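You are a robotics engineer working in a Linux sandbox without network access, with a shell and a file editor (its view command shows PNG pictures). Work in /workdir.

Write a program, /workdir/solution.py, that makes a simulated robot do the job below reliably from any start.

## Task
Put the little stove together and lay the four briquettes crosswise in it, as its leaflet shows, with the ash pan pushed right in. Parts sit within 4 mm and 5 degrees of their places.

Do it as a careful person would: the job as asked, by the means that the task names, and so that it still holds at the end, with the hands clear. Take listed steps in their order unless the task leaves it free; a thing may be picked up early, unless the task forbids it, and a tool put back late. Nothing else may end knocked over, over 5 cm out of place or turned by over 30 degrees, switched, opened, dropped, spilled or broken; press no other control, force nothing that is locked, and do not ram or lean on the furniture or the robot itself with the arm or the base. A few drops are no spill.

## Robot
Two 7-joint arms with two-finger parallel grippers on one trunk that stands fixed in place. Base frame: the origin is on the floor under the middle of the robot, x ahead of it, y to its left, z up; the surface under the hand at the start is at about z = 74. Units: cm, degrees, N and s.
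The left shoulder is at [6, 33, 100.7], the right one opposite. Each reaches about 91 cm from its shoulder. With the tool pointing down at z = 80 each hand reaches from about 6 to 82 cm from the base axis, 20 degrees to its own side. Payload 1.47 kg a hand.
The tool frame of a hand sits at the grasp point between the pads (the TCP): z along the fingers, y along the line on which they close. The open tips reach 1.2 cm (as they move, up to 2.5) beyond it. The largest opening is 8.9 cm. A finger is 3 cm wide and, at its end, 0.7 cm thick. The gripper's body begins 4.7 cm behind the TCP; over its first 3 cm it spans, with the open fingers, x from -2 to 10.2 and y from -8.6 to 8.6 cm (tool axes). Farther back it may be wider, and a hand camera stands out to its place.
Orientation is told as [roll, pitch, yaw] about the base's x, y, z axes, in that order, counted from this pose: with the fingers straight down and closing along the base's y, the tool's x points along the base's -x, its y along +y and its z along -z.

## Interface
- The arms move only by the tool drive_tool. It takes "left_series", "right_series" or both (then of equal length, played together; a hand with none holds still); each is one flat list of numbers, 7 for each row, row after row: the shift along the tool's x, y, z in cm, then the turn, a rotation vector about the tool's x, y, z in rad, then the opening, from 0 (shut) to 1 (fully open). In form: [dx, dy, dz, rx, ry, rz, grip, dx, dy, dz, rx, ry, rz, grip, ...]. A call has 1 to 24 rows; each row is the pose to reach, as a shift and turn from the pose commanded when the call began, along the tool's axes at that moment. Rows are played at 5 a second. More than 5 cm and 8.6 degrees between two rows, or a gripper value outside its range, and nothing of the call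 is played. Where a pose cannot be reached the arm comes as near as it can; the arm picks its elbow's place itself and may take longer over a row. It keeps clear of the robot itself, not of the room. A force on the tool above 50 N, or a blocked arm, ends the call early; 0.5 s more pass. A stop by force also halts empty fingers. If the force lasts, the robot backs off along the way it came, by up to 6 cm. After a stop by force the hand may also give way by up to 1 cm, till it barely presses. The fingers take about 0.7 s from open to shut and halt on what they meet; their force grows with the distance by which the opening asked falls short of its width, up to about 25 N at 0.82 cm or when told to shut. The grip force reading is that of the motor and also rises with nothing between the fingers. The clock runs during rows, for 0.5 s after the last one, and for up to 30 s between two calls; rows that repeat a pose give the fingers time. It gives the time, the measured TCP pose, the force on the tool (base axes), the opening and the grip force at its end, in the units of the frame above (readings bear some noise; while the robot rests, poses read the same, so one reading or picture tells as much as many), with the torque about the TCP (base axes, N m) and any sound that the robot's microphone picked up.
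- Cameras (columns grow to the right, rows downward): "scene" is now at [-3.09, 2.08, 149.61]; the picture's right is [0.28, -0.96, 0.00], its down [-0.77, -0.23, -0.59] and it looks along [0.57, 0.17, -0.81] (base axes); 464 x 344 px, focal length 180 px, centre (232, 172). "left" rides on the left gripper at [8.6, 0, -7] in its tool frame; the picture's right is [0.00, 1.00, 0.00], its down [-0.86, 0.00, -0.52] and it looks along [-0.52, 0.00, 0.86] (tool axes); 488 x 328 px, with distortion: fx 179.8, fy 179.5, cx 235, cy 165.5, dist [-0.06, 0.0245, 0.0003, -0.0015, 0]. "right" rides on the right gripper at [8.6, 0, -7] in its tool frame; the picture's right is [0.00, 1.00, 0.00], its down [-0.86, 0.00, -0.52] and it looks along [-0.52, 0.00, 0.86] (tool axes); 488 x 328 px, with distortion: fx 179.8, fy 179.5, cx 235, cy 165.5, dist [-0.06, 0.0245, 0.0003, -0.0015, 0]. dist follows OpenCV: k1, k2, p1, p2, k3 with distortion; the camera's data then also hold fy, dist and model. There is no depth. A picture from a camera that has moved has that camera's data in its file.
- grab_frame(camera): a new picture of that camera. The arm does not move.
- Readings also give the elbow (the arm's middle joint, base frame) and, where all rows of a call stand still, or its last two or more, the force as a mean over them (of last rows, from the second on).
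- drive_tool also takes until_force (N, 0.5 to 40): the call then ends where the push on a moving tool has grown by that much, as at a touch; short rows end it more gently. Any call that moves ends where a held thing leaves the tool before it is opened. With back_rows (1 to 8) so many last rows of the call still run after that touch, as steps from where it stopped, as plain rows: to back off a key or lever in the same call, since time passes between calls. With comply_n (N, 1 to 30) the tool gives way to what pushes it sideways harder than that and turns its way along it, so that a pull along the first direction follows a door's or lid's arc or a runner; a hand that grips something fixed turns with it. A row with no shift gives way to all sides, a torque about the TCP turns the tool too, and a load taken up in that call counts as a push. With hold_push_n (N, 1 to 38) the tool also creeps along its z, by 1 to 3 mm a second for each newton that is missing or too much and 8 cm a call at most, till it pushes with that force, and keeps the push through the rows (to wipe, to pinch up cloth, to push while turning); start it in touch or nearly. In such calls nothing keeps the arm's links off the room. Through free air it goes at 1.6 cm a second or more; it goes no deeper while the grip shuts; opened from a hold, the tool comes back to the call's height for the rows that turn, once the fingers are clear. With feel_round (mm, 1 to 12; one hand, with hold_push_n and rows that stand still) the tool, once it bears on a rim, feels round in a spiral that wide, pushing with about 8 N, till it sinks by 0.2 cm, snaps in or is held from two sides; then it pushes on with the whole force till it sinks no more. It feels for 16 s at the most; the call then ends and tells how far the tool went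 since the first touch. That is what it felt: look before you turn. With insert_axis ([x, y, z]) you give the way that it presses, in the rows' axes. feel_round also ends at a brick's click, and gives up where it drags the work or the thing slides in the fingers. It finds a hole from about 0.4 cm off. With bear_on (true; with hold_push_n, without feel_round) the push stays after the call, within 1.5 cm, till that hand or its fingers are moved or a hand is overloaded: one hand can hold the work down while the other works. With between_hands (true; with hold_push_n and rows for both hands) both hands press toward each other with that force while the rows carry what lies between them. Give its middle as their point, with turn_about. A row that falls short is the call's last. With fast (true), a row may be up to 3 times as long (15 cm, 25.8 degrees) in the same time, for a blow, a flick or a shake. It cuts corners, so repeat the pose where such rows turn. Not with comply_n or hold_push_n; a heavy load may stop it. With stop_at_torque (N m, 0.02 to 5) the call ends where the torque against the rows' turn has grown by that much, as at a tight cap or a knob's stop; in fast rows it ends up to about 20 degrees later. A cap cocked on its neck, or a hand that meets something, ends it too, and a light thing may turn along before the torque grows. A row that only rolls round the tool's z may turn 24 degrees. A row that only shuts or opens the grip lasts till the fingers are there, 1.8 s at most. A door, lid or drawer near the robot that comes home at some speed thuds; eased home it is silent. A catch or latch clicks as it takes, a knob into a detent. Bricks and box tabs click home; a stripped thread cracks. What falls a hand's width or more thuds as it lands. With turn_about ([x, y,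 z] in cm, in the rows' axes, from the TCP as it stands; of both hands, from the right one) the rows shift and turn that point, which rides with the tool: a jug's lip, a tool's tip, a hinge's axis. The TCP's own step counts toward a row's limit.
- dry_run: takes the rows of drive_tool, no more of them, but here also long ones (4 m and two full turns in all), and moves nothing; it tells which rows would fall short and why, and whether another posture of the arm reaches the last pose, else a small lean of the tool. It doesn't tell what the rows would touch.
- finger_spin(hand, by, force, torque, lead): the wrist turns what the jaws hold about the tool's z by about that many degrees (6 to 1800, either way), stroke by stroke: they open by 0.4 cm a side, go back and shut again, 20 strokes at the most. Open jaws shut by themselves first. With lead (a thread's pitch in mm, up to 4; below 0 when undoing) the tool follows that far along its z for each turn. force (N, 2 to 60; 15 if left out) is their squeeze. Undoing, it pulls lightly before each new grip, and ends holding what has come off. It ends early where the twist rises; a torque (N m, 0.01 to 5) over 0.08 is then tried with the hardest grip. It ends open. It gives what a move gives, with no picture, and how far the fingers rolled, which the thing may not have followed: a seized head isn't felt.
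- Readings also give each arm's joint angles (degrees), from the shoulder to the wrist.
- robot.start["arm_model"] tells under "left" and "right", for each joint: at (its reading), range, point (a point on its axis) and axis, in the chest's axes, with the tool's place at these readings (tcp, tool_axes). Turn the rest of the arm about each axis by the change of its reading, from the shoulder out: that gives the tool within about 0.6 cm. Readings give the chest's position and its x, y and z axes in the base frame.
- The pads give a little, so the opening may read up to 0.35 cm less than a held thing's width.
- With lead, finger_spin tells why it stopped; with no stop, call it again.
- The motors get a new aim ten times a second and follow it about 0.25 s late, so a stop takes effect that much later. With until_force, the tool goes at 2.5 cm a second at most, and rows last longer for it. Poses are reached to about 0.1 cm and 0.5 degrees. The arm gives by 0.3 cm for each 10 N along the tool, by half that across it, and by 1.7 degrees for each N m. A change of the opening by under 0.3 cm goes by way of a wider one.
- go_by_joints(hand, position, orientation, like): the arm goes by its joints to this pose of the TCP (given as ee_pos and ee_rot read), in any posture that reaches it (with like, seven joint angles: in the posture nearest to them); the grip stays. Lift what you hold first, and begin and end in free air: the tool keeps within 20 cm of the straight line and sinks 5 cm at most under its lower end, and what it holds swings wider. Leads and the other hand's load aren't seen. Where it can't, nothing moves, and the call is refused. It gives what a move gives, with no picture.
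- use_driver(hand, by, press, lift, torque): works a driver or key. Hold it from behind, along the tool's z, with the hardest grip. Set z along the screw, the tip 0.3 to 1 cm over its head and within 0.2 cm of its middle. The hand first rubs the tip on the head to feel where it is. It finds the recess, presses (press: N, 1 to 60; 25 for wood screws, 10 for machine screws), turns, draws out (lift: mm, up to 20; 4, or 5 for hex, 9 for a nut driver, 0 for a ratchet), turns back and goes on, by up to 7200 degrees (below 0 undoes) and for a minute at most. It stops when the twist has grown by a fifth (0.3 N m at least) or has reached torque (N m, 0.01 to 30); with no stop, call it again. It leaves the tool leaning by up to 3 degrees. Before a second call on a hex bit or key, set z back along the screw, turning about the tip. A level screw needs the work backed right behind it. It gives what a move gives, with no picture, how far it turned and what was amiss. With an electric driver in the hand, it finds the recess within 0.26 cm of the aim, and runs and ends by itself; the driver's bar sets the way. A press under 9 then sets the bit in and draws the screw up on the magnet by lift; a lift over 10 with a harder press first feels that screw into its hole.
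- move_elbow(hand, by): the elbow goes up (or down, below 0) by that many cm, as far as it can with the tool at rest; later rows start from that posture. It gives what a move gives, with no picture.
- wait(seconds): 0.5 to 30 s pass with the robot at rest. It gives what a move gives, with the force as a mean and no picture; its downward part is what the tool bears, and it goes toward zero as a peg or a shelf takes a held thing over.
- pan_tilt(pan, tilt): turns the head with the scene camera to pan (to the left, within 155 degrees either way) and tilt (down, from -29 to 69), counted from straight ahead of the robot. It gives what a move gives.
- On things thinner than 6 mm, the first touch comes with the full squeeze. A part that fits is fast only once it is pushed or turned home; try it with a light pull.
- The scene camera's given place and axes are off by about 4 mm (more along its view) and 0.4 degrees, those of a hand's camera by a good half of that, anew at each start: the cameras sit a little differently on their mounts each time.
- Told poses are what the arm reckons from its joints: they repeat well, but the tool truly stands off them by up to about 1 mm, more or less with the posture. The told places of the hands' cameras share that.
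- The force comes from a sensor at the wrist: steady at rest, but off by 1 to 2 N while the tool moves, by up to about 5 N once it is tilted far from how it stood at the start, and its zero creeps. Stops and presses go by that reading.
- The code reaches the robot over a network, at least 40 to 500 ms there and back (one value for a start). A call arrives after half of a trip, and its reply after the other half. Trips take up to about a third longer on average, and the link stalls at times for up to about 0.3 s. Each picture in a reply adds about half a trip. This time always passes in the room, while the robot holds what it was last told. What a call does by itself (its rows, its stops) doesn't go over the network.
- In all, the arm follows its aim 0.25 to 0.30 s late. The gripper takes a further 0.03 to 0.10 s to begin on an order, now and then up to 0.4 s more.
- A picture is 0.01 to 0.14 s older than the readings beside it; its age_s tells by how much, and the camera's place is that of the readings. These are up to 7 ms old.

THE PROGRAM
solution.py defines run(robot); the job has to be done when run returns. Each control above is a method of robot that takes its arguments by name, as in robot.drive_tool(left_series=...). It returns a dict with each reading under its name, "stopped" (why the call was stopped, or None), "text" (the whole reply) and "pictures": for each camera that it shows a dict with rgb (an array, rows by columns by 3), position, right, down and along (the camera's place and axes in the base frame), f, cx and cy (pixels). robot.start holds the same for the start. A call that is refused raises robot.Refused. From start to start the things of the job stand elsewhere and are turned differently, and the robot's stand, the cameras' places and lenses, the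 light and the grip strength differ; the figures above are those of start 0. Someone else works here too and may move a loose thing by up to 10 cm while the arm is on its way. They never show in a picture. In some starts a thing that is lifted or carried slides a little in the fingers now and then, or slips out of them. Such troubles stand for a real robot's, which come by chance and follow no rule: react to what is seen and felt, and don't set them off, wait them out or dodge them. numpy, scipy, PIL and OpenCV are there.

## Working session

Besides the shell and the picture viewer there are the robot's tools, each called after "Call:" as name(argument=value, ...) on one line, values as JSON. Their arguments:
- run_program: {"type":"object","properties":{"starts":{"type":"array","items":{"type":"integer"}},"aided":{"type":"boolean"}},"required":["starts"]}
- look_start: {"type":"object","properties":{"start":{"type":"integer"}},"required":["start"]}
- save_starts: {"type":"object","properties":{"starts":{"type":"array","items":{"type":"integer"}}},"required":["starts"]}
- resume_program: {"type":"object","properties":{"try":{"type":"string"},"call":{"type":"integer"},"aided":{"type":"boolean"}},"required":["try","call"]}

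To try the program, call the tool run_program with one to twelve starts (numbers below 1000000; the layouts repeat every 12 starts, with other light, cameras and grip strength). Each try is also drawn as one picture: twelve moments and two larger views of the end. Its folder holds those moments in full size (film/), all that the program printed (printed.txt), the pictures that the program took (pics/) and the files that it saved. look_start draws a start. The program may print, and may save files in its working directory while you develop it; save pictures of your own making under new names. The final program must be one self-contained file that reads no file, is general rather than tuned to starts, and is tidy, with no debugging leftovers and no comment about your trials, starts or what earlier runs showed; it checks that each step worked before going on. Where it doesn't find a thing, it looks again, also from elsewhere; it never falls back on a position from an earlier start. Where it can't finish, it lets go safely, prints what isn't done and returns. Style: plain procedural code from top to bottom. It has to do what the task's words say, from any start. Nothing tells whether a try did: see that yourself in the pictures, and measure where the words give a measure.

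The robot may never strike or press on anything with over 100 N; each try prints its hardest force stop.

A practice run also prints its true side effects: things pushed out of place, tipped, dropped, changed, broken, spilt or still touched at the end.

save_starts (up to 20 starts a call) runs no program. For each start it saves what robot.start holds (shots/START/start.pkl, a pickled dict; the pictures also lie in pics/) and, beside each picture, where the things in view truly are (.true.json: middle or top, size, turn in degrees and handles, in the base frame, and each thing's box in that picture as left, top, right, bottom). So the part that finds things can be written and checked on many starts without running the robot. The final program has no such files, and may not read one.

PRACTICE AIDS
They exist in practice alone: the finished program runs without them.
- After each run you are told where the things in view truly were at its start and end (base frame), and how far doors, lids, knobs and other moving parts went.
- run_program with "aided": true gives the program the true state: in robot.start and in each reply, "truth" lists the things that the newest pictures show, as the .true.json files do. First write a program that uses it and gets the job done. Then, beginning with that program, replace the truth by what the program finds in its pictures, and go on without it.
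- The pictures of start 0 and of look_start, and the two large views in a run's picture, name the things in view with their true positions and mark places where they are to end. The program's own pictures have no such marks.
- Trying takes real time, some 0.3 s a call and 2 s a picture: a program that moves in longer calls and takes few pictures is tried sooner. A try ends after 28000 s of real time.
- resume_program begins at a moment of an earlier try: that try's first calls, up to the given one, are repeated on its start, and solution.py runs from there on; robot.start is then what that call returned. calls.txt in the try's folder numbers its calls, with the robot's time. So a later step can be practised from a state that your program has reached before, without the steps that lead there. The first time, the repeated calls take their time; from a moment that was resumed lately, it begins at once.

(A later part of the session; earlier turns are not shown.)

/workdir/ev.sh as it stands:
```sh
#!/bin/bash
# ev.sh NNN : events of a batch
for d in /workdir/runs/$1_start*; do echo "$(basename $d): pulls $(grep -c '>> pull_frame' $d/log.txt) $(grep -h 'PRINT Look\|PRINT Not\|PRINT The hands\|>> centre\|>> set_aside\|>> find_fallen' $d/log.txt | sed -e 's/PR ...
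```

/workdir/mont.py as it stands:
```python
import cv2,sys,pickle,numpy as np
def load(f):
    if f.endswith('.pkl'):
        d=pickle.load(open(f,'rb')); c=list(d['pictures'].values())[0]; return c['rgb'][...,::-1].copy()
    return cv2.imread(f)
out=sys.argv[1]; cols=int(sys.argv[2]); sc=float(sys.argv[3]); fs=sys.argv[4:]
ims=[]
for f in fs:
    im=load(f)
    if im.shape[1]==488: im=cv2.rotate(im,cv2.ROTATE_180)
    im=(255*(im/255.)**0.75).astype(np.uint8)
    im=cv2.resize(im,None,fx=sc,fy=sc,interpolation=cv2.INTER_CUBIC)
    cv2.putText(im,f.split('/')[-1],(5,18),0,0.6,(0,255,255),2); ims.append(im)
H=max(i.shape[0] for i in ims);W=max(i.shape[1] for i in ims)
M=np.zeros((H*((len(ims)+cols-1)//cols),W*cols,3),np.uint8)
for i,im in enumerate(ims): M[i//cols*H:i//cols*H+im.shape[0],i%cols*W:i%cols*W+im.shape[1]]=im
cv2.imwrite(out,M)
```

Call:
run_program(starts=[12,13,14,15,17,19,21,22], aided=true)

```text
start 12: the program ran to its end; ended at 1502 s after 690 calls; force stops 0; side effects: stove tile was dropped, not set down; stove tile was dropped, not set down; stove rest was dropped, not set down; picture: runs/036_start12/film.png
truly, at the start (base frame, cm): stove frame middle [67.8, -1.0, 81.5], turned -95.0 degrees; ash pan middle [43.1, 5.4, 75.8], turned -88.0 degrees; grate middle [53.6, 32.6, 74.8], turned 162.0 degrees; test briquette middle [74.2, -14.3, 75.7], turned 6.0 degrees; test briquette middle [72.4, -20.2, 75.7], turned -176.0 degrees; test briquette middle [72.0, -25.9, 75.7], turned 0.0 degrees; test briquette middle [74.7, -32.4, 75.7], turned -170.0 degrees; narrow clay tile middle [66.9, 29.5, 79.0], turned -90.0 degrees; narrow clay tile middle [70.3, 29.5, 79.0], turned -90.0 degrees; wide clay tile middle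 [73.7, 29.5, 79.0], turned -90.0 degrees; wide clay tile middle [77.1, 29.5, 79.0], turned -90.0 degrees; pot rest middle [41.2, -17.4, 75.0], turned -117.0 degrees; pot rest middle [61.8, -23.7, 75.0], turned -176.0 degrees; press pipe middle [58.5, -40.5, 77.7], turned -90.0 degrees; press pipe middle [66.5, -40.0, 77.7], turned -90.0 degrees; ejector disc middle [50.5, -41.5, 74.8], turned -90.0 degrees
truly, at the end (base frame, cm): stove frame middle [56.8, 4.6, 81.5], turned -72.0 degrees; ash pan middle [55.0, 4.0, 76.3], turned -72.0 degrees; grate middle [58.5, 5.2, 79.2], turned 108.0 degrees; test briquette middle [59.3, 2.7, 84.2], turned 19.0 degrees; test briquette middle [55.9, 4.4, 80.7], turned 107.0 degrees; test briquette middle [61.0, 6.1, 80.7], turned 108.0 degrees; test briquette middle [57.6, 7.7, 84.2], turned -162.0 degrees; narrow clay tile middle [60.8, -2.1, 83.2], turned 18.0 degrees; narrow clay tile middle [56.1, 12.5, 83.2], turned 18.0 degrees; wide clay tile middle [64.9, 7.3, 83.2], turned -72.0 degrees; wide clay tile middle [51.9, 3.1, 83.2], turned -72.0 degrees; pot rest middle [56.6, 10.7, 88.6], turned 108.0 degrees; pot rest middle [60.3, -0.2, 88.6], turned -72.0 degrees; wrapped briquette middle [42.0, 63.7, 75.9], turned 4.0 degrees; ejector disc middle [50.0, -49.5, 74.8], turned -90.0 degrees; wrapped briquette middle [42.0, 71.1, 75.9], turned 2.0 degrees
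The stove is together.

start 13: the program ran to its end; ended at 4580 s after 1886 calls; force stops 0; side effects: stove rest was dropped, not set down; stove tile was dropped, not set down; stove rest was dropped, not set down; stove tile was dropped, not set down; picture: runs/036_start13/film.png
truly, at the start (base frame, cm): stove frame middle [63.5, 8.5, 81.5], turned -87.0 degrees; ash pan middle [41.7, 25.3, 75.8], turned -79.0 degrees; grate middle [46.4, 46.9, 74.8], turned -16.0 degrees; test briquette middle [72.8, -4.5, 75.7], turned -3.0 degrees; test briquette middle [71.6, -10.3, 75.7], turned -179.0 degrees; test briquette middle [72.1, -16.2, 75.7], turned -5.0 degrees; test briquette middle [74.6, -22.7, 75.7], turned -171.0 degrees; narrow clay tile middle [65.5, 36.0, 79.0], turned -76.0 degrees; narrow clay tile middle [68.8, 36.8, 79.0], turned -76.0 degrees; wide clay tile middle [72.2, 37.6, 79.0], turned -76.0 degrees; wide clay tile middle [75.5, 38.4, 79.0], turned -76.0 degrees; pot rest middle [47.1, -11.4, 75.0], turned 22.0 degrees; pot rest middle [60.1, -14.1, 75.0], turned -167.0 degrees; guide plate middle [51.3, -59.0, 75.7], turned -90.0 degrees; plate rest middle [51.3, -59.0, 74.6], turned -90.0 degrees; press base middle [62.5, -59.0, 79.4], turned -90.0 degrees
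truly, at the end (base frame, cm): stove frame middle [50.3, 11.7, 81.5], turned -57.0 degrees; ash pan middle [48.7, 10.6, 76.3], turned -57.0 degrees; grate middle [51.8, 12.6, 79.2], turned -57.0 degrees; test briquette middle [54.1, 14.0, 80.7], turned -56.0 degrees; test briquette middle [53.2, 10.3, 84.2], turned -147.0 degrees; test briquette middle [49.6, 11.2, 80.7], turned -58.0 degrees; test briquette middle [50.4, 14.9, 84.2], turned -147.0 degrees; narrow clay tile middle [56.0, 6.3, 83.2], turned 33.0 degrees; narrow clay tile middle [47.6, 19.0, 83.2], turned 33.0 degrees; wide clay tile middle [57.6, 16.4, 83.2], turned -57.0 degrees; wide clay tile middle [46.2, 8.9, 83.2], turned -57.0 degrees; pot rest middle [48.7, 17.5, 88.6], turned 123.0 degrees; pot rest middle [54.9, 7.9, 88.6], turned -57.0 degrees; guide plate middle [51.3, -59.0, 75.7], turned -90.0 degrees; plate rest middle [51.3, -59.0, 74.6], turned -90.0 degrees; wrapped briquette middle [42.0, 73.7, 75.9], turned 4.0 degrees
The stove is together.

start 14: the program ran to its end; ended at 2055 s after 909 calls; force stops 0; side effects: stove rest was dropped, not set down; stove rest was dropped, not set down; stove tile was dropped, not set down; picture: runs/036_start14/film.png
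truly, at the start (base frame, cm): stove frame middle [65.8, 10.5, 81.5], turned -91.0 degrees; ash pan middle [42.8, 14.8, 75.8], turned -89.0 degrees; grate middle [32.1, 32.0, 74.8], turned -167.0 degrees; test briquette middle [71.9, -3.6, 75.7], turned -2.0 degrees; test briquette middle [73.3, -9.4, 75.7], turned 179.0 degrees; test briquette middle [73.0, -15.3, 75.7], turned 3.0 degrees; test briquette middle [70.8, -24.4, 75.7], turned -178.0 degrees; narrow clay tile middle [60.3, 37.3, 79.0], turned -108.0 degrees; narrow clay tile middle [63.5, 36.3, 79.0], turned -108.0 degrees; wide clay tile middle [66.8, 35.3, 79.0], turned -108.0 degrees; wide clay tile middle [70.0, 34.3, 79.0], turned -108.0 degrees; pot rest middle [33.8, -1.0, 75.0], turned 52.0 degrees; pot rest middle [58.1, -9.3, 75.0], turned 150.0 degrees; press pipe middle [58.5, -30.5, 77.7], turned -90.0 degrees; ejector disc middle [50.5, -31.5, 74.8], turned -90.0 degrees; press pipe middle [66.5, -30.0, 77.7], turned -90.0 degrees
truly, at the end (base frame, cm): stove frame middle [51.5, 11.1, 81.5], turned -45.0 degrees; ash pan middle [50.2, 9.7, 76.3], turned -45.0 degrees; grate middle [52.9, 12.2, 79.2], turned 135.0 degrees; test briquette middle [54.6, 14.2, 80.7], turned -45.0 degrees; test briquette middle [51.0, 14.3, 84.2], turned -135.0 degrees; test briquette middle [54.8, 10.6, 84.2], turned 44.0 degrees; test briquette middle [50.9, 10.4, 80.7], turned -46.0 degrees; narrow clay tile middle [58.2, 6.9, 83.2], turned -135.0 degrees; narrow clay tile middle [47.5, 17.7, 83.2], turned -135.0 degrees; wide clay tile middle [48.0, 7.6, 83.2], turned 135.0 degrees; wide clay tile middle [57.7, 17.1, 83.2], turned 134.0 degrees; pot rest middle [42.8, 10.0, 79.1], turned -45.0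 degrees; pot rest middle [56.7, -14.7, 75.0], turned -118.0 degrees; guide plate middle [51.3, -59.0, 75.7], turned -90.0 degrees; plate rest middle [51.3, -59.0, 74.6], turned -90.0 degrees; wrapped briquette middle [42.0, 73.7, 75.9], turned 4.0 degrees
Not in place: pan, pot rest, pot rest

start 15: the program ran to its end; ended at 1325 s after 630 calls; force stops 0; side effects: none; picture: runs/036_start15/film.png
truly, at the start (base frame, cm): stove frame middle [66.2, 2.8, 81.5], turned -89.0 degrees; ash pan middle [39.3, 14.8, 75.8], turned -48.0 degrees; grate middle [50.9, 39.8, 74.8], turned 165.0 degrees; test briquette middle [72.0, -9.3, 75.7], turned 0.0 degrees; test briquette middle [72.9, -14.9, 75.7], turned 175.0 degrees; test briquette middle [75.6, -20.7, 75.7], turned 2.0 degrees; test briquette middle [71.4, -27.6, 75.7], turned -170.0 degrees; narrow clay tile middle [64.7, 25.3, 79.0], turned -67.0 degrees; narrow clay tile middle [67.8, 26.7, 79.0], turned -67.0 degrees; wide clay tile middle [70.9, 28.0, 79.0], turned -67.0 degrees; wide clay tile middle [74.1, 29.4, 79.0], turned -67.0 degrees; pot rest middle [42.6, -8.4, 75.0], turned 93.0 degrees; pot rest middle [58.2, -16.8, 75.0], turned -161.0 degrees; wrapped briquette middle [42.0, 68.7, 75.9], turned 4.0 degrees; address label middle [59.5, 80.5, 81.5], turned -90.0 degrees; wrapped briquette middle [42.0, 76.1, 75.9], turned 2.0 degrees
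truly, at the end (base frame, cm): stove frame middle [50.6, 11.4, 81.5], turned -68.0 degrees; ash pan middle [48.8, 10.7, 76.3], turned -68.0 degrees; grate middle [52.3, 12.0, 79.2], turned 112.0 degrees; test briquette middle [49.7, 11.2, 80.7], turned 113.0 degrees; test briquette middle [53.2, 9.6, 84.2], turned -158.0 degrees; test briquette middle [51.3, 14.6, 84.2], turned 22.0 degrees; test briquette middle [54.7, 13.1, 80.7], turned -68.0 degrees; narrow clay tile middle [55.1, 5.0, 83.2], turned 22.0 degrees; narrow clay tile middle [49.4, 19.2, 83.2], turned 22.0 degrees; wide clay tile middle [58.6, 14.7, 83.2], turned -68.0 degrees; wide clay tile middle [45.9, 9.6, 83.2], turned -68.0 degrees; pot rest middle [54.4, 6.8, 88.6], turned -68.0 degrees; pot rest middle [50.1, 17.4, 88.6], turned 112.0 degrees; wrapped briquette middle [42.0, 68.7, 75.9], turned 4.0 degrees; guide plate middle [51.3, -64.0, 75.7], turned -90.0 degrees; ejector disc middle [50.0, -44.5, 74.8], turned -90.0 degrees
The stove is together.

start 17: the program ran to its end; ended at 1877 s after 645 calls; force stops 0; side effects: none; picture: runs/036_start17/film.png
truly, at the start (base frame, cm): stove frame middle [67.5, -1.2, 81.5], turned -93.0 degrees; ash pan middle [45.8, 14.1, 75.8], turned -99.0 degrees; grate middle [43.6, 34.2, 74.8], turned -155.0 degrees; test briquette middle [73.6, -14.7, 75.7], turned 3.0 degrees; test briquette middle [70.2, -20.2, 75.7], turned -178.0 degrees; test briquette middle [72.0, -25.9, 75.7], turned 0.0 degrees; test briquette middle [59.7, -29.6, 75.7], turned -169.0 degrees; narrow clay tile middle [66.9, 29.5, 79.0], turned -90.0 degrees; narrow clay tile middle [70.3, 29.5, 79.0], turned -90.0 degrees; wide clay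 tile middle [73.7, 29.5, 79.0], turned -90.0 degrees; wide clay tile middle [77.1, 29.5, 79.0], turned -90.0 degrees; pot rest middle [43.4, -2.8, 75.0], turned -66.0 degrees; pot rest middle [48.8, -25.8, 75.0], turned -8.0 degrees; address label middle [59.5, 75.5, 81.5], turned -90.0 degrees; wrapped briquette middle [42.0, 63.7, 75.9], turned 4.0 degrees; wrapped briquette middle [42.0, 71.1, 75.9], turned 2.0 degrees
truly, at the end (base frame, cm): stove frame middle [48.8, 14.0, 81.5], turned -69.0 degrees; ash pan middle [47.0, 13.3, 76.3], turned -69.0 degrees; grate middle [50.5, 14.5, 79.2], turned 111.0 degrees; test briquette middle [49.5, 17.2, 84.2], turned 21.0 degrees; test briquette middle [51.3, 12.1, 84.2], turned -159.0 degrees; test briquette middle [47.9, 13.6, 80.7], turned -70.0 degrees; test briquette middle [53.0, 15.6, 80.7], turned 111.0 degrees; narrow clay tile middle [60.5, 27.2, 74.6], turned -86.0 degrees; narrow clay tile middle [70.3, 29.5, 79.0], turned -90.0 degrees; wide clay tile middle [73.7, 29.5, 79.0], turned -90.0 degrees; wide clay tile middle [77.1, 29.5, 79.0], turned -90.0 degrees; pot rest middle [43.4, -2.8, 75.0], turned -66.0 degrees; pot rest middle [48.8, -25.8, 75.0], turned -8.0 degrees; wrapped briquette middle [42.0, 63.7, 75.9], turned 4.0 degrees; ejector disc middle [50.0, -49.5, 74.8], turned -90.0 degrees; wrapped briquette middle [42.0, 71.1, 75.9], turned 2.0 degrees
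Not in place: narrow tile, narrow tile, wide tile, wide tile, pot rest, pot rest

start 19: the program ran to its end; ended at 4098 s after 1683 calls; force stops 0; side effects: none; picture: runs/036_start19/film.png
truly, at the start (base frame, cm): stove frame middle [49.3, -1.3, 81.5], turned -178.0 degrees; ash pan middle [54.7, 17.0, 75.8], turned -90.0 degrees; grate middle [52.1, 35.9, 74.8], turned 144.0 degrees; test briquette middle [73.6, -9.2, 75.7], turned 84.0 degrees; test briquette middle [72.0, -20.1, 75.7], turned -180.0 degrees; test briquette middle [72.0, -25.9, 75.7], turned 0.0 degrees; test briquette middle [72.0, -31.7, 75.7], turned -180.0 degrees; narrow clay tile middle [66.9, 29.5, 79.0], turned -90.0 degrees; narrow clay tile middle [70.3, 29.5, 79.0], turned -90.0 degrees; wide clay tile middle [73.7, 29.5, 79.0], turned -90.0 degrees; wide clay tile middle [77.1, 29.5, 79.0], turned -90.0 degrees; pot rest middle [46.1, -30.7, 75.0], turned 114.0 degrees; pot rest middle [59.6, -23.0, 75.0], turned -180.0 degrees; wrapped briquette middle [42.0, 63.7, 75.9], turned 4.0 degrees; press pipe middle [58.5, -40.5, 77.7], turned -90.0 degrees; ejector disc middle [50.5, -41.5, 74.8], turned -90.0 degrees
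truly, at the end (base frame, cm): stove frame middle [49.3, -1.3, 81.5], turned -178.0 degrees; ash pan middle [49.2, 0.7, 76.3], turned -178.0 degrees; grate middle [49.5, -3.1, 79.2], turned -178.0 degrees; test briquette middle [49.5, -5.7, 80.7], turned -178.0 degrees; test briquette middle [49.4, -0.3, 80.7], turned -178.0 degrees; test briquette middle [52.1, -2.9, 84.2], turned 92.0 degrees; test briquette middle [46.7, -3.1, 84.2], turned -87.0 degrees; narrow clay tile middle [41.9, -3.3, 83.2], turned -88.0 degrees; narrow clay tile middle [57.1, -2.8, 83.2], turned -88.0 degrees; wide clay tile middle [49.7, -9.8, 83.2], turned 2.0 degrees; wide clay tile middle [49.2, 3.7, 83.2], turned 2.0 degrees; pot rest middle [58.6, -21.5, 75.1], turned -60.0 degrees; pot rest middle [38.8, -21.2, 75.0], turned -36.0 degrees; wrapped briquette middle [42.0, 63.7, 75.9], turned 4.0 degrees; ejector disc middle [50.0, -49.5, 74.8], turned -90.0 degrees; wrapped briquette middle [42.0, 71.1, 75.9], turned 2.0 degrees
Not in place: pot rest, pot rest

start 21: the program ran to its end; ended at 1689 s after 705 calls; force stops 0; side effects: none; picture: runs/036_start21/film.png
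truly, at the start (base frame, cm): stove frame middle [66.4, 8.2, 81.5], turned -89.0 degrees; ash pan middle [55.8, 30.7, 75.8], turned -90.0 degrees; grate middle [55.6, 49.5, 74.8], turned -53.0 degrees; test briquette middle [72.0, -4.3, 75.7], turned 0.0 degrees; test briquette middle [58.8, -5.0, 75.7], turned 168.0 degrees; test briquette middle [74.3, -15.0, 75.7], turned 7.0 degrees; test briquette middle [67.0, -21.7, 75.7], turned -176.0 degrees; narrow clay tile middle [68.4, 39.8, 79.0], turned -91.0 degrees; narrow clay tile middle [71.8, 39.8, 79.0], turned -91.0 degrees; wide clay tile middle [75.2, 39.7, 79.0], turned -91.0 degrees; wide clay tile middle [78.6, 39.7, 79.0], turned -91.0 degrees; pot rest middle [41.0, 2.7, 75.0], turned -28.0 degrees; pot rest middle [51.2, -14.8, 75.0], turned -98.0 degrees; wrapped briquette middle [42.0, 73.7, 75.9], turned 4.0 degrees; wrapped briquette middle [42.0, 81.1, 75.9], turned 2.0 degrees; firelighter box middle [58.0, 73.5, 75.5], turned -2.0 degrees
truly, at the end (base frame, cm): stove frame middle [46.9, 10.9, 81.5], turned -129.0 degrees; ash pan middle [45.4, 12.1, 76.3], turned -129.0 degrees; grate middle [48.3, 9.8, 79.2], turned 51.0 degrees; test briquette middle [46.6, 7.8, 84.2], turned -39.0 degrees; test briquette middle [50.3, 8.1, 80.7], turned -129.0 degrees; test briquette middle [50.0, 11.9, 84.2], turned -39.0 degrees; test briquette middle [46.2, 11.5, 80.7], turned -129.0 degrees; narrow clay tile middle [66.8, 32.7, 76.6], turned -64.0 degrees; narrow clay tile middle [71.8, 39.8, 79.0], turned -91.0 degrees; wide clay tile middle [75.2, 39.7, 79.0], turned -91.0 degrees; wide clay tile middle [78.6, 39.7, 79.0], turned -91.0 degrees; pot rest middle [33.0, -5.9, 75.0], turned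 62.0 degrees; pot rest middle [51.2, -14.8, 75.0], turned -98.0 degrees; guide plate middle [51.3, -59.0, 75.7], turned -90.0 degrees; plate rest middle [51.3, -59.0, 74.6], turned -90.0 degrees; wrapped briquette middle [42.0, 73.7, 75.9], turned 4.0 degrees
Not in place: narrow tile, narrow tile, wide tile, wide tile, pot rest, pot rest

start 22: the program ran to its end; ended at 1591 s after 664 calls; force stops 0; side effects: none; picture: runs/036_start22/film.png
truly, at the start (base frame, cm): stove frame middle [66.1, 9.2, 81.5], turned -98.0 degrees; ash pan middle [54.2, 28.5, 75.8], turned -83.0 degrees; grate middle [55.4, 46.2, 74.8], turned 140.0 degrees; test briquette middle [75.8, -4.4, 75.7], turned 3.0 degrees; test briquette middle [73.5, -10.1, 75.7], turned 177.0 degrees; test briquette middle [74.0, -17.0, 75.7], turned -17.0 degrees; test briquette middle [74.9, -24.8, 75.7], turned 178.0 degrees; narrow clay tile middle [67.3, 39.3, 79.0], turned -90.0 degrees; narrow clay tile middle [70.7, 39.3, 79.0], turned -90.0 degrees; wide clay tile middle [74.1, 39.3, 79.0], turned -90.0 degrees; wide clay tile middle [77.5, 39.3, 79.0], turned -90.0 degrees; pot rest middle [55.2, -13.2, 75.0], turned 57.0 degrees; pot rest middle [38.9, -12.3, 75.0], turned -12.0 degrees; wrapped briquette middle [42.0, 73.7, 75.9], turned 4.0 degrees; press pipe middle [58.5, -30.5, 77.7], turned -90.0 degrees; ejector disc middle [50.5, -31.5, 74.8], turned -90.0 degrees
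truly, at the end (base frame, cm): stove frame middle [54.0, 10.0, 81.5], turned -50.0 degrees; ash pan middle [52.6, 8.6, 76.3], turned -50.0 degrees; grate middle [55.4, 11.1, 79.2], turned 130.0 degrees; test briquette middle [57.1, 9.0, 84.2], turned 40.0 degrees; test briquette middle [53.3, 9.5, 80.7], turned 130.0 degrees; test briquette middle [57.4, 12.8, 80.7], turned 130.0 degrees; test briquette middle [53.6, 13.0, 84.2], turned -140.0 degrees; narrow clay tile middle [60.3, 5.2, 83.2], turned 40.0 degrees; narrow clay tile middle [50.6, 17.0, 83.2], turned 40.0 degrees; wide clay tile middle [73.0, 22.9, 80.8], turned 85.0 degrees; wide clay tile middle [77.4, 39.3, 79.0], turned -90.0 degrees; pot rest middle [55.2, -13.2, 75.0], turned 57.0 degrees; pot rest middle [38.9, -12.3, 75.0], turned -12.0 degrees; guide plate middle [51.3, -59.0, 75.7], turned -90.0 degrees; plate rest middle [51.3, -59.0, 74.6], turned -90.0 degrees; wrapped briquette middle [42.0, 73.7, 75.9], turned 4.0 degrees
Not in place: wide tile, wide tile, pot rest, pot rest
```

```bash
cd /workdir; ./ev.sh 036 | sed 's/>> //g; s/find_fallen/ff/g; s/pot rest/rest/g' | cut -c1-1500; grep -h DROP runs/036_start{17,21,22}/log.txt
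```

```text
036_start12: pulls 1  533.0 PRINT Looking again, as dropped.; 705.9 PRINT Looking again, as dropped.; 754.7 ff wide tile ; 882.5 PRINT Looking again, as dropped.; 929.7 set_aside rest ;1027.2 set_aside rest ;1166.7 PRINT Looking again, as dropped.;1249.5 PRINT Looking again, as dropped.;1297.2 set_aside rest ;
036_start13: pulls 1  136.2 pan is not where it was.; 666.5 PRINT Looking again, as dropped.; 727.0 ff narrow tile ; 851.2 PRINT Looking again, as dropped.;1032.9 PRINT Looking again, as dropped.;1091.2 set_aside rest ;1234.3 PRINT Looking again, as dropped.;1293.8 set_aside rest ;1405.2 set_aside rest ;1511.7 set_aside rest ;1614.7 set_aside rest ;1717.9 set_aside rest ;1826.8 set_aside rest ;1937.4 set_aside rest ;2044.1 set_aside rest ;2150.7 set_aside rest ;2254.7 set_aside rest ;2361.9 set_aside rest ;2467.2 set_aside rest ;2575.3 set_aside rest ;2681.9 set_aside rest ;2786.4 set_aside rest ;2828.7 rest slipped out of the fingers.;2890.8 set_aside rest ;2996.3 set_aside rest ;3103.2 set_aside rest ;3211.2 set_aside rest ;3318.3 set_aside rest ;3429.5 set_aside rest ;3532.1 set_aside rest ;3637.9 set_aside rest ;3741.2 set_aside rest ;3847.3 set_aside rest ;3954.6 set_aside rest ;4061.0 set_aside rest ;4166.9 set_aside rest ;4310.8 rest slipped out of the fingers.;4411.0 PRINT Looking again, as dropped.;
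036_start14: pulls 1  254.0 grate is not where it was.; 591.0 PRINT Looking again, as dropped.; 744.1 PRINT Looking again, as dropped.; 909.5 PRINT Looking again, as dropped.; 965.5 set_aside rest ; 979.5 rest is not where it was.;1033.0 set_aside rest ;1051.8 rest is not where it was.;1108.0 set_aside rest ;1127.1 rest is not where it was.;1182.8 set_aside rest ;1201.4 rest is not where it was.;1255.6 ff rest ;1302.2 ff rest ;1359.7 PRINT Looking again, as dropped.;1415.4 set_aside rest ;1431.3 rest is not where it was.;1485.0 set_aside rest ;1497.5 rest is not where it was.;1549.7 ff rest ;1596.0 ff rest ;1645.5 PRINT Looking again, as dropped.;1698.9 set_aside rest ;1715.3 rest is not where it was.;1772.0 set_aside rest ;1865.6 set_aside rest ;1960.9 ff pan ;1960.9 ff rest ;2019.0 ff pan ;2019.0 ff rest ;2019.0 PRINT Looking again, as no pan is in sight.;2054.6 PRINT Not in place: pan, rest, rest;
036_start15: pulls 2  571.8 PRINT Looking again, as dropped.; 689.5 narrow tile slipped out of the fingers.; 815.2 PRINT Looking again, as dropped.; 979.8 PRINT Looking again, as dropped.;1074.5 PRINT Looking again, as dropped.;1131.2 ff rest ;1168.4 PRINT Looking again, as dropped.;1222.1 ff rest ;
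036_start17: pulls 2  717.4 PRINT Looking again, as dropped.; 783.3 ff narrow tile ; 843.7 ff narrow tile ; 843.7 set_aside narrow tile ; 843.7 PRINT Looking again, as no hand can move the narrow tile.; 944.0 set_aside narrow tile ; 944.0 PRINT Looking again, as no hand can move the narrow tile.;1028.3 set_aside narrow tile ;1028.3 PRINT Looking again, as no hand can move the narrow tile.;1111.0 set_aside narrow tile ;1111.0 PRINT Looking again, as no hand can move the narrow tile.;1197.4 set_aside narrow tile ;1197.4 PRINT Looking again, as no hand can move the narrow tile.;1279.0 set_aside narrow tile ;1279.0 PRINT Looking again, as no hand can move the narrow tile.;1361.6 set_aside narrow tile ;1361.6 PRINT Looking again, as no hand can move the narrow tile.;1442.7 set_aside narrow tile ;1442.7 PRINT Looking again, as no hand can move the narrow tile.;1522.1 set_aside narrow tile ;1522.1 PRINT Looking again, as no hand can move the narrow tile.;1603.8 set_aside narrow tile ;1603.8 PRINT Looking again, as no hand can move the narrow tile.;1685.6 set_aside narrow tile ;1685.6 PRINT Looking again, as no hand can move the narrow tile.;1768.9 set_aside narrow tile ;1768.9 PRINT Looking again, as no hand can move the narrow tile.;1853.4 set_aside narrow tile ;1853.4 PRINT Looking again, as no hand can move the narrow tile.;1876.8 PRINT Not in place: narrow tile, narrow tile, wide tile, wide tile, rest, rest;
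036_start19: pulls 0  191.7 grate slipped out of the fingers.; 574.4 PRINT Looking again, as dropped.; 744.1 PRINT Looking again, as dropped.; 926.7 PRINT Looking again, as dropped.; 977.4 ff rest ;1032.2 ff rest ;1070.4 fingers met something on their way to the briquette.;1120.9 ff rest ;1178.2 ff rest ;1178.2 set_aside briquette ;1291.4 ff rest ;1345.5 ff rest ;1465.9 centre_briquette left briquette ;1524.1 PRINT Looking again, as dropped.;1572.6 ff rest ;1572.6 ff rest ;1635.0 ff rest ;1635.0 ff rest ;1635.0 set_aside rest ;1680.9 rest is not where it was.;1732.9 set_aside rest ;1753.0 rest is not where it was.;1804.8 set_aside rest ;1826.3 rest is not where it was.;1879.4 set_aside rest ;1900.7 rest is not where it was.;1953.8 set_aside rest ;1972.7 rest is not where it was.;2022.6 set_aside rest ;2044.5 rest is not where it was.;2095.7 set_aside rest ;2200.9 set_aside rest ;2302.3 set_aside rest ;2406.8 set_aside rest ;2515.9 set_aside rest ;2605.9 set_aside rest ;2708.5 set_aside rest ;2813.8 set_aside rest ;2916.6 set_aside rest ;3022.6 set_aside rest ;3124.9 set_aside rest ;3230.1 set_aside rest ;3333.9 set_aside rest ;3373.9 rest slipped out of the fingers.;3422.8 set_aside rest ;3526.1 set_aside rest ;3631.2 set_aside rest ;3736.8 set_aside rest ;3838.7 set_aside rest ;3945.5 set_aside rest ;4051.5 set_aside rest ;4093.1 rest slipped out of the fingers.;4098.1 PRINT Not in place: rest, rest;
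036_start21: pulls 4  349.5 set_aside rest ; 789.3 PRINT Looking again, as dropped.; 839.7 ff narrow tile ; 839.7 set_aside narrow tile ; 839.7 PRINT Looking again, as no hand can move the narrow tile.; 913.8 set_aside narrow tile ; 913.8 PRINT Looking again, as no hand can move the narrow tile.; 984.5 set_aside narrow tile ; 984.5 PRINT Looking again, as no hand can move the narrow tile.;1054.0 set_aside narrow tile ;1054.0 PRINT Looking again, as no hand can move the narrow tile.;1124.7 set_aside narrow tile ;1124.7 PRINT Looking again, as no hand can move the narrow tile.;1193.5 set_aside narrow tile ;1193.5 PRINT Looking again, as no hand can move the narrow tile.;1261.9 set_aside narrow tile ;1261.9 PRINT Looking again, as no hand can move the narrow tile.;1328.4 set_aside narrow tile ;1328.4 PRINT Looking again, as no hand can move the narrow tile.;1396.9 set_aside narrow tile ;1396.9 PRINT Looking again, as no hand can move the narrow tile.;1464.0 set_aside narrow tile ;1464.0 PRINT Looking again, as no hand can move the narrow tile.;1532.2 set_aside narrow tile ;1532.2 PRINT Looking again, as no hand can move the narrow tile.;1600.3 set_aside narrow tile ;1600.3 PRINT Looking again, as no hand can move the narrow tile.;1668.1 set_aside narrow tile ;1668.1 PRINT Looking again, as no hand can move the narrow tile.;1689.3 PRINT Not in place: narrow tile, narrow tile, wide tile, wide tile, rest, rest;
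036_start22: pulls 1  554.7 PRINT Looking again, as dropped.; 726.6 PRINT Looking again, as dropped.; 779.9 ff wide tile ; 779.9 set_aside wide tile ; 779.9 PRINT Looking again, as no hand can move the wide tile.; 860.3 set_aside wide tile ; 860.3 PRINT Looking again, as no hand can move the wide tile.; 933.3 set_aside wide tile ; 933.3 PRINT Looking again, as no hand can move the wide tile.;1006.7 set_aside wide tile ;1006.7 PRINT Looking again, as no hand can move the wide tile.;1080.0 set_aside wide tile ;1080.0 PRINT Looking again, as no hand can move the wide tile.;1152.3 set_aside wide tile ;1152.3 PRINT Looking again, as no hand can move the wide tile.;1221.3 set_aside wide tile ;1221.3 PRINT Looking again, as no hand can move the wide tile.;1292.9 set_aside wide tile ;1292.9 PRINT Looking again, as no hand can move the wide tile.;1366.4 set_aside wide tile ;1366.4 PRINT Looking again, as no hand can move the wide tile.;1434.0 set_aside wide tile ;1434.0 PRINT Looking again, as no hand can move the wide tile.;1503.5 set_aside wide tile ;1503.5 PRINT Looking again, as no hand can move the wide tile.;1572.1 set_aside wide tile ;1572.1 PRINT Looking again, as no hand can move the wide tile.;1590.7 PRINT Not in place: wide tile, wide tile, rest, rest;
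 715.5 DROP narrow tile 1.0742858037745515 [65.52 27.41 91.41] [-6.53 18.69 17.45]
 787.9 DROP narrow tile 1.0818888939375637 [66.16 36.66 91.58] [-32.2   -2.76  17.68]
 553.2 DROP narrow tile 0.91411035015267 [67.24 39.33 90.35] [-14.11  27.21  16.45]
 725.1 DROP wide tile 1.2645568190652696 [70.96 32.61 91.58] [-6.54 25.72 17.7 ]
```

```bash
cd /workdir && awk '$1>1230 && $1<1620' runs/036_start13/log.txt | grep -E "grasp|fit[0-9]+ (measure_loose|take)|>> (put|set|rel)|until_force': 3|DROP" | cut -c1-170 | head -60
```

```text
1232.7 DROP pot rest 1.04765034744309 [49.71 -9.39 91.78] [ 17.34 -13.64  17.77]
1293.8 >> set_aside pot rest 
1293.8    grasp pot rest [ 46.54 -10.35] 0.8 left lean -55 x 0.0 across 0 w 7.4 0.4s
1314.9    fit212 measure_loose pot rest share 0.95 moved [-0.04  0.02  0.03] [-0.    0.01 -0.03] ERR [ 0.03 -0.26  2.18] 179.8 tilt 158.0/158 0.1s
1314.9    fit213 measure_loose pot rest share 0.95 moved [-0.   -0.    0.01] [-0.  0. -0.] ERR [ 0.03 -0.26  2.17] 179.8 tilt 158.0/158 0.1s
1321.7    fit214 measure_loose pot rest share 0.96 moved [ 0.02  0.   -0.02] [-0.   -0.06  0.12] ERR [ 0.01 -0.27  2.2 ] 179.7 tilt 158.0/158 0.1s
1321.7    fit215 measure_loose pot rest share 0.94 moved [ 0.    0.   -0.01] [ 0.   -0.02  0.02] ERR [ 0.01 -0.27  2.21] 179.7 tilt 158.0/158 0.1s
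1326.6    fit216 take pot rest share 0.92 moved [0.03 0.01 0.  ] [-0.01  0.03  0.01] ERR [ 0.04 -0.28  2.2 ] 179.6 tilt 158.0/158 0.1s
1328.9 >> put_down left 
1344.3 #563 drive l 12 {'until_force': 3} [41.92 -6.17 79.09] [  0.  -34.8  58.9] F [-0.2  0.  -3.3] T [ 0.04 -0.05 -0.03] op 7.4 J [ 30  95 -34] stopped in row 12 (left 
1344.3 >> release left 
1405.2 >> set_aside pot rest 
1405.2    grasp pot rest [41.72 -6.44] 370.0 left lean -60 x 0.0 across 0 w 7.4 1.0s
1405.2    grasp pot rest [41.72 -6.44] 373.9 left lean -55 x 0.0 across 0 w 7.4 0.9s
1405.2    grasp pot rest [41.72 -6.44] 384.2 right lean -60 x 0.0 across 0 w 7.4 0.9s
1405.2    grasp pot rest [41.72 -6.44] 384.3 right lean -60 x 0.0 across 0 w 7.4 0.9s
1405.2    grasp pot rest [41.72 -6.44] 387.7 right lean -60 x 0.0 across 0 w 7.4 0.9s
1405.2    grasp pot rest [41.72 -6.44] 385.1 right lean -60 x 0.0 across 0 w 7.4 1.0s
1405.2    grasp pot rest [41.72 -6.44] 0.2 right lean 75 x -0.0 across -0 w 7.4 0.3s
1430.3    fit225 measure_loose pot rest share 0.90 moved [0.   0.   0.04] [-0.   -0.03  0.01] ERR [-0.07  1.05  0.91] 179.9 tilt 90.0/90 0.1s
1430.3    fit226 measure_loose pot rest share 0.91 moved [0. 0. 0.] [-0.   -0.    0.01] ERR [-0.07  1.05  0.91] 179.9 tilt 90.0/90 0.1s
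1435.8    fit227 measure_loose pot rest share 0.91 moved [-0.02  0.03 -0.01] [-0.01  0.05  0.01] ERR [-0.05  1.03  0.95] 180.0 tilt 90.0/90 0.1s
1435.8    fit228 measure_loose pot rest share 0.89 moved [-0.    0.01 -0.  ] [-0.01  0.01  0.01] ERR [-0.05  1.03  0.96] 180.0 tilt 90.0/90 0.1s
1440.9    fit229 take pot rest share 0.88 moved [ 0.01  0.04 -0.  ] [ 0.25 -0.24 -0.04] ERR [-0.07  1.03  0.99] 179.0 tilt 90.2/90 0.1s
1443.2 >> put_down right 
1457.7 #607 drive r 12 {'until_force': 3} [42.22 -9.72 79.35] [   0.    14.9 -121.2] F [-0.7  0.7 -3.7] T [-0.07 -0.14 -0.05] op 7.4 J [ 26 148 -43] stopped in row 12 (ri
1457.7 >> release right 
1511.7 >> set_aside pot rest 
1511.7    grasp pot rest [ 41.74 -10.45] 129.2 left lean -55 x 0.0 across 0 w 7.4 0.8s
1511.7    grasp pot rest [ 41.74 -10.45] 140.1 right lean -55 x 0.0 across 0 w 7.4 0.9s
1511.7    grasp pot rest [ 41.74 -10.45] 245.9 left lean -55 x 0.0 across 0 w 7.4 0.9s
1511.7    grasp pot rest [ 41.74 -10.45] 140.1 right lean -55 x 0.0 across 0 w 7.4 0.9s
1511.7    grasp pot rest [ 41.74 -10.45] 129.4 left lean -55 x 0.0 across 0 w 7.4 1.0s
1511.7    grasp pot rest [ 41.74 -10.45] 379.0 left lean -40 x 0.0 across 0 w 7.4 1.1s
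1511.7    grasp pot rest [ 41.74 -10.45] 0.2 right lean 90 x -0.0 across -0 w 7.4 0.3s
1536.9    fit238 measure_loose pot rest share 0.88 moved [ 0.01 -0.01  0.09] [ 0.01 -0.16 -0.  ] ERR [0.   1.02 0.94] 179.6 tilt 90.0/90 0.1s
1536.9    fit239 measure_loose pot rest share 0.88 moved [ 0. -0. -0.] [ 0.01 -0.    0.  ] ERR [0.   1.02 0.94] 179.6 tilt 90.0/90 0.1s
1542.2    fit240 measure_loose pot rest share 0.92 moved [-0.02  0.02 -0.03] [ 0.    0.03 -0.  ] ERR [0.02 0.99 0.96] 179.6 tilt 90.0/90 0.1s
1542.2    fit241 measure_loose pot rest share 0.93 moved [-0.01  0.01 -0.01] [-0.01 -0.01  0.  ] ERR [0.03 0.98 0.97] 179.6 tilt 90.0/90 0.1s
1547.1    fit242 take pot rest share 0.90 moved [-0.03  0.02  0.  ] [ 0.13  0.15 -0.15] ERR [-0.02  0.99  0.98] 177.5 tilt 90.1/90 0.1s
1549.3 >> put_down right 
1561.9 #650 drive r 12 {'until_force': 3} [40.41 -5.37 79.78] [   0.1   -0.5 -121.3] F [ 0.   0.5 -2.7] T [-0.06  0.   -0.01] op 7.4 J [ 33 134 -10] stopped in row 11 (ri
1561.9 >> release right 
1614.7 >> set_aside pot rest 
1614.7    grasp pot rest [39.75 -6.4 ] 247.7 left lean -60 x 0.0 across 0 w 7.4 0.8s
1614.7    grasp pot rest [39.75 -6.4 ] 253.9 left lean -60 x 0.0 across 0 w 7.4 0.9s
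1614.7    grasp pot rest [39.75 -6.4 ] 263.6 right lean -60 x 0.0 across 0 w 7.4 0.9s
1614.7    grasp pot rest [39.75 -6.4 ] 264.2 right lean -60 x 0.0 across 0 w 7.4 1.0s
1614.7    grasp pot rest [39.75 -6.4 ] 263.4 right lean -60 x 0.0 across 0 w 7.4 1.0s
1614.7    grasp pot rest [39.75 -6.4 ] 360.5 left lean -60 x 0.0 across 0 w 7.4 1.1s
1614.7    grasp pot rest [39.75 -6.4 ] 0.2 right lean 90 x -0.0 across -0 w 7.4 0.3s
```

```bash
cd /workdir && awk '$1>900 && $1<1130' runs/036_start14/log.txt | grep -E "grasp|fit[0-9]+ (measure_loose|take|find)|>> (put|set|rel)|until_force': 3|DROP" | cut -c1-170 | head -20; echo; awk '$1>1520 && $1<1760 || $1>2090 && $1<2310' runs/036_start19/log.txt | grep -E "grasp|fit[0-9]+ (measure_loose|take)|>> (put|set|rel)|until_force': 3|DROP" | cut -c1-170 | head -40
```

```text
 902.6    fit179 take pot rest share 0.94 moved [-0.01 -0.02 -0.  ] [0.05 0.13 0.05] ERR [-0.01 -0.16  0.07] 0.2 tilt 0.2/0 0.1s
 908.1 DROP pot rest 1.472096298448061 [46.84  3.55 92.04] [  2.06 -10.49  18.02]
 965.5    fit181 find_again pot rest share 0.09 moved [0.02 0.32 0.  ] [0.   0.   0.17] ERR [-2.01 -5.1  18.05] 51.8 tilt 1.5/91 0.2s
 965.5    fit182 find_again pot rest share 0.09 moved [0. 0. 0.] [ 0.    0.   -0.01] ERR [-2.01 -5.1  18.05] 51.8 tilt 1.5/91 0.1s
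 965.5    fit183 find_again pot rest share 0.14 moved [ 0.93 -0.07 -0.54] [ 1.19 -0.81 -5.98] ERR [-1.15 -4.62 17.5 ] 45.6 tilt 2.8/91 0.2s
 965.5    fit184 find_again pot rest share 0.15 moved [ 0.06  0.17 -0.07] [ 0.   -0.73 -1.46] ERR [-1.23 -4.45 17.44] 44.1 tilt 3.1/91 0.2s
 965.5 >> set_aside pot rest 
 965.5    grasp pot rest [38.78 49.4 ] 8.3 left lean 55 x -0.0 across -0 w 7.4 0.2s
 979.5    fit192 measure_loose pot rest share 0.21 moved [0.4  0.53 0.22] [ 0.    0.27 -0.65] ERR [25.08 33.48  1.26] 135.2 tilt 158.0/91 0.1s
 979.5    fit193 measure_loose pot rest share 0.22 moved [0. 0. 0.] [ 0.  0. -0.] ERR [25.08 33.48  1.26] 135.2 tilt 158.0/91 0.1s
1033.0 >> set_aside pot rest 
1033.0    grasp pot rest [38.48 49.88] 8.7 left lean 45 x -0.0 across -0 w 7.4 0.5s
1051.8    fit202 measure_loose pot rest share 0.20 moved [ 0.23  0.01 -0.29] [-0.    0.04  0.  ] ERR [25.45 33.39  0.9 ] -45.2 tilt 90.0/91 0.1s
1051.8    fit203 measure_loose pot rest share 0.20 moved [ 0.  0. -0.] [-0.    0.01  0.  ] ERR [25.45 33.39  0.9 ] -45.2 tilt 90.0/91 0.1s
1108.0 >> set_aside pot rest 
1108.0    grasp pot rest [39.68 49.86] 8.6 left lean 45 x -0.0 across -0 w 7.4 0.5s
1127.1    fit212 measure_loose pot rest share 0.38 moved [-0.14 -0.01  0.63] [ 0.    0.33 -0.  ] ERR [25.37 32.15  0.89] -44.8 tilt 90.0/91 0.1s
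1127.1    fit213 measure_loose pot rest share 0.37 moved [ 0. -0.  0.] [0. 0. 0.] ERR [25.37 32.15  0.89] -44.8 tilt 90.0/91 0.1s

1522.5 DROP pot rest 1.4754927468958217 [ 43.06 -16.29  91.94] [ 6.87 12.93 17.88]
1635.0 >> set_aside pot rest 
1635.0    grasp pot rest [ 42.61 -13.8 ] 7.9 right lean 45 x -0.0 across -0 w 7.4 1.1s
1675.4    fit502 measure_loose pot rest share 0.90 moved [0.03 0.   0.03] [ 0.    0.13 -0.05] ERR [-0.1   0.54  1.53] 179.9 tilt 107.6/108 0.1s
1675.4    fit503 measure_loose pot rest share 0.89 moved [ 0.   -0.01  0.  ] [ 0.   -0.   -0.01] ERR [-0.1   0.54  1.52] 179.9 tilt 107.6/108 0.1s
1680.9    fit504 measure_loose pot rest share 0.88 moved [ 0.   -0.01 -0.01] [ 0.01 -0.05  0.01] ERR [-0.1   0.53  1.53] 179.9 tilt 107.6/108 0.1s
1680.9    fit505 measure_loose pot rest share 0.28 moved [ 0.  0. -0.] [ 0.   -0.01  0.  ] ERR [-0.1   0.53  1.53] 179.9 tilt 107.6/108 0.0s
1732.9 >> set_aside pot rest 
1732.9    grasp pot rest [ 42.61 -13.77] 8.6 right lean 45 x -0.0 across -0 w 7.4 1.1s
1747.5    fit518 measure_loose pot rest share 0.88 moved [-0.01 -0.01  0.01] [ 0.    0.07 -0.02] ERR [-0.07  0.54  1.57] 180.0 tilt 107.5/108 0.1s
1747.5    fit519 measure_loose pot rest share 0.89 moved [ 0.   -0.01  0.  ] [0. 0. 0.] ERR [-0.07  0.54  1.56] 180.0 tilt 107.5/108 0.1s
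1753.0    fit520 measure_loose pot rest share 0.88 moved [ 0.   -0.01  0.  ] [ 0.   -0.    0.01] ERR [-0.07  0.54  1.56] 180.0 tilt 107.5/108 0.1s
1753.0    fit521 measure_loose pot rest share 0.00 moved [-0.  0.  0.] [ 0.  0. -0.] ERR [-0.07  0.54  1.56] 180.0 tilt 107.5/108 0.0s
2095.7 >> set_aside pot rest 
2095.7    grasp pot rest [ 42.59 -13.78] 1156.0 right lean -60 x 0.0 across 0 w 7.4 1.1s
2095.7    grasp pot rest [ 42.59 -13.78] 1243.9 right lean -50 x 0.0 across 0 w 7.4 1.1s
2095.7    grasp pot rest [ 42.59 -13.78] 1159.4 right lean -60 x 0.0 across 0 w 7.4 1.1s
2095.7    grasp pot rest [ 42.59 -13.78] 1293.4 left lean -45 x 0.0 across 0 w 7.4 1.2s
2095.7    grasp pot rest [ 42.59 -13.78] 2425.5 right lean -30 x 0.0 across 0 w 7.4 1.1s
2095.7    grasp pot rest [ 42.59 -13.78] 1872.3 left lean -80 x 0.0 across 0 w 7.4 1.1s
2095.7    grasp pot rest [ 42.59 -13.78] 8.5 right lean -45 x 0.0 across 0 w 7.4 1.1s
2121.2    fit598 measure_loose pot rest share 0.87 moved [ 0.02 -0.02 -0.05] [ 0.    0.37 -0.11] ERR [-0.12  0.47  1.54] -179.8 tilt 107.5/108 0.1s
2121.2    fit599 measure_loose pot rest share 0.87 moved [-0. -0.  0.] [0. 0. 0.] ERR [-0.12  0.47  1.54] -179.8 tilt 107.5/108 0.1s
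2126.8    fit600 measure_loose pot rest share 0.89 moved [-0.01  0.01 -0.  ] [ 0.   -0.07  0.  ] ERR [-0.11  0.47  1.55] -179.9 tilt 107.5/108 0.1s
2126.8    fit601 measure_loose pot rest share 0.86 moved [-0.01  0.   -0.  ] [ 0.   -0.03  0.  ] ERR [-0.1   0.47  1.55] -179.9 tilt 107.5/108 0.1s
2131.9    fit602 take pot rest share 0.77 moved [ 0.    0.   -0.01] [ 0.   -0.01 -0.01] ERR [-0.13  0.46  1.55] -180.0 tilt 107.5/108 0.1s
2134.1 >> put_down right 
2147.7 #876 drive r 12 {'until_force': 3} [ 60.31 -20.29  79.63] [  0.5 -45.3 126.4] F [-0.3 -1.1 -2.3] T [ 0.08 -0.11 -0.1 ] op 7.41 J [26 75 50] stopped in row 9 (right
2147.7 >> release right 
2200.9 >> set_aside pot rest 
2200.9    grasp pot rest [ 60.23 -20.14] 493.9 right lean -55 x 0.0 across 0 w 7.4 0.7s
2200.9    grasp pot rest [ 60.23 -20.14] 1118.6 right lean -30 x 0.0 across 0 w 7.4 0.7s
2200.9    grasp pot rest [ 60.23 -20.14] 496.8 right lean -55 x 0.0 across 0 w 7.4 0.7s
2200.9    grasp pot rest [ 60.23 -20.14] 990.5 right lean -35 x 0.0 across 0 w 7.4 0.7s
2200.9    grasp pot rest [ 60.23 -20.14] 861.7 left lean -40 x 0.0 across 0 w 7.4 1.0s
2200.9    grasp pot rest [ 60.23 -20.14] 626.8 left lean -40 x 0.0 across 0 w 7.4 0.9s
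2200.9    grasp pot rest [ 60.23 -20.14] 0.4 right lean -60 x 0.0 across 0 w 7.4 0.5s
2224.5    fit611 measure_loose pot rest share 0.94 moved [ 0.02 -0.03 -0.03] [0.02 0.21 0.01] ERR [-0.05  1.09  0.98] 179.8 tilt 90.0/90 0.1s
2224.5    fit612 measure_loose pot rest share 0.94 moved [ 0.   -0.01  0.  ] [ 0.02 -0.    0.01] ERR [-0.05  1.1   0.96] 179.8 tilt 90.0/90 0.1s
2230.0    fit613 measure_loose pot rest share 0.96 moved [-0.01 -0.   -0.01] [ 0.02 -0.02  0.04] ERR [-0.04  1.08  0.97] 179.7 tilt 90.0/90 0.1s
```

```bash
cd /workdir && OMP_NUM_THREADS=1 python ov.py 036_start19 2 1.5 503 505 && cp pics/m.png pics/a.png && python mont.py pics/b.png 4 0.7 runs/036_start{14,17,21,22}/film/*end*.png 2>/dev/null; ls runs/036_start14/film
```

```text
00_0s.png
01_62s.png
02_130s.png
03_226s.png
04_331s.png
05_518s.png
06_711s.png
07_1033s.png
08_1208s.png
09_1497s.png
10_1753s.png
11_2055s.png
```

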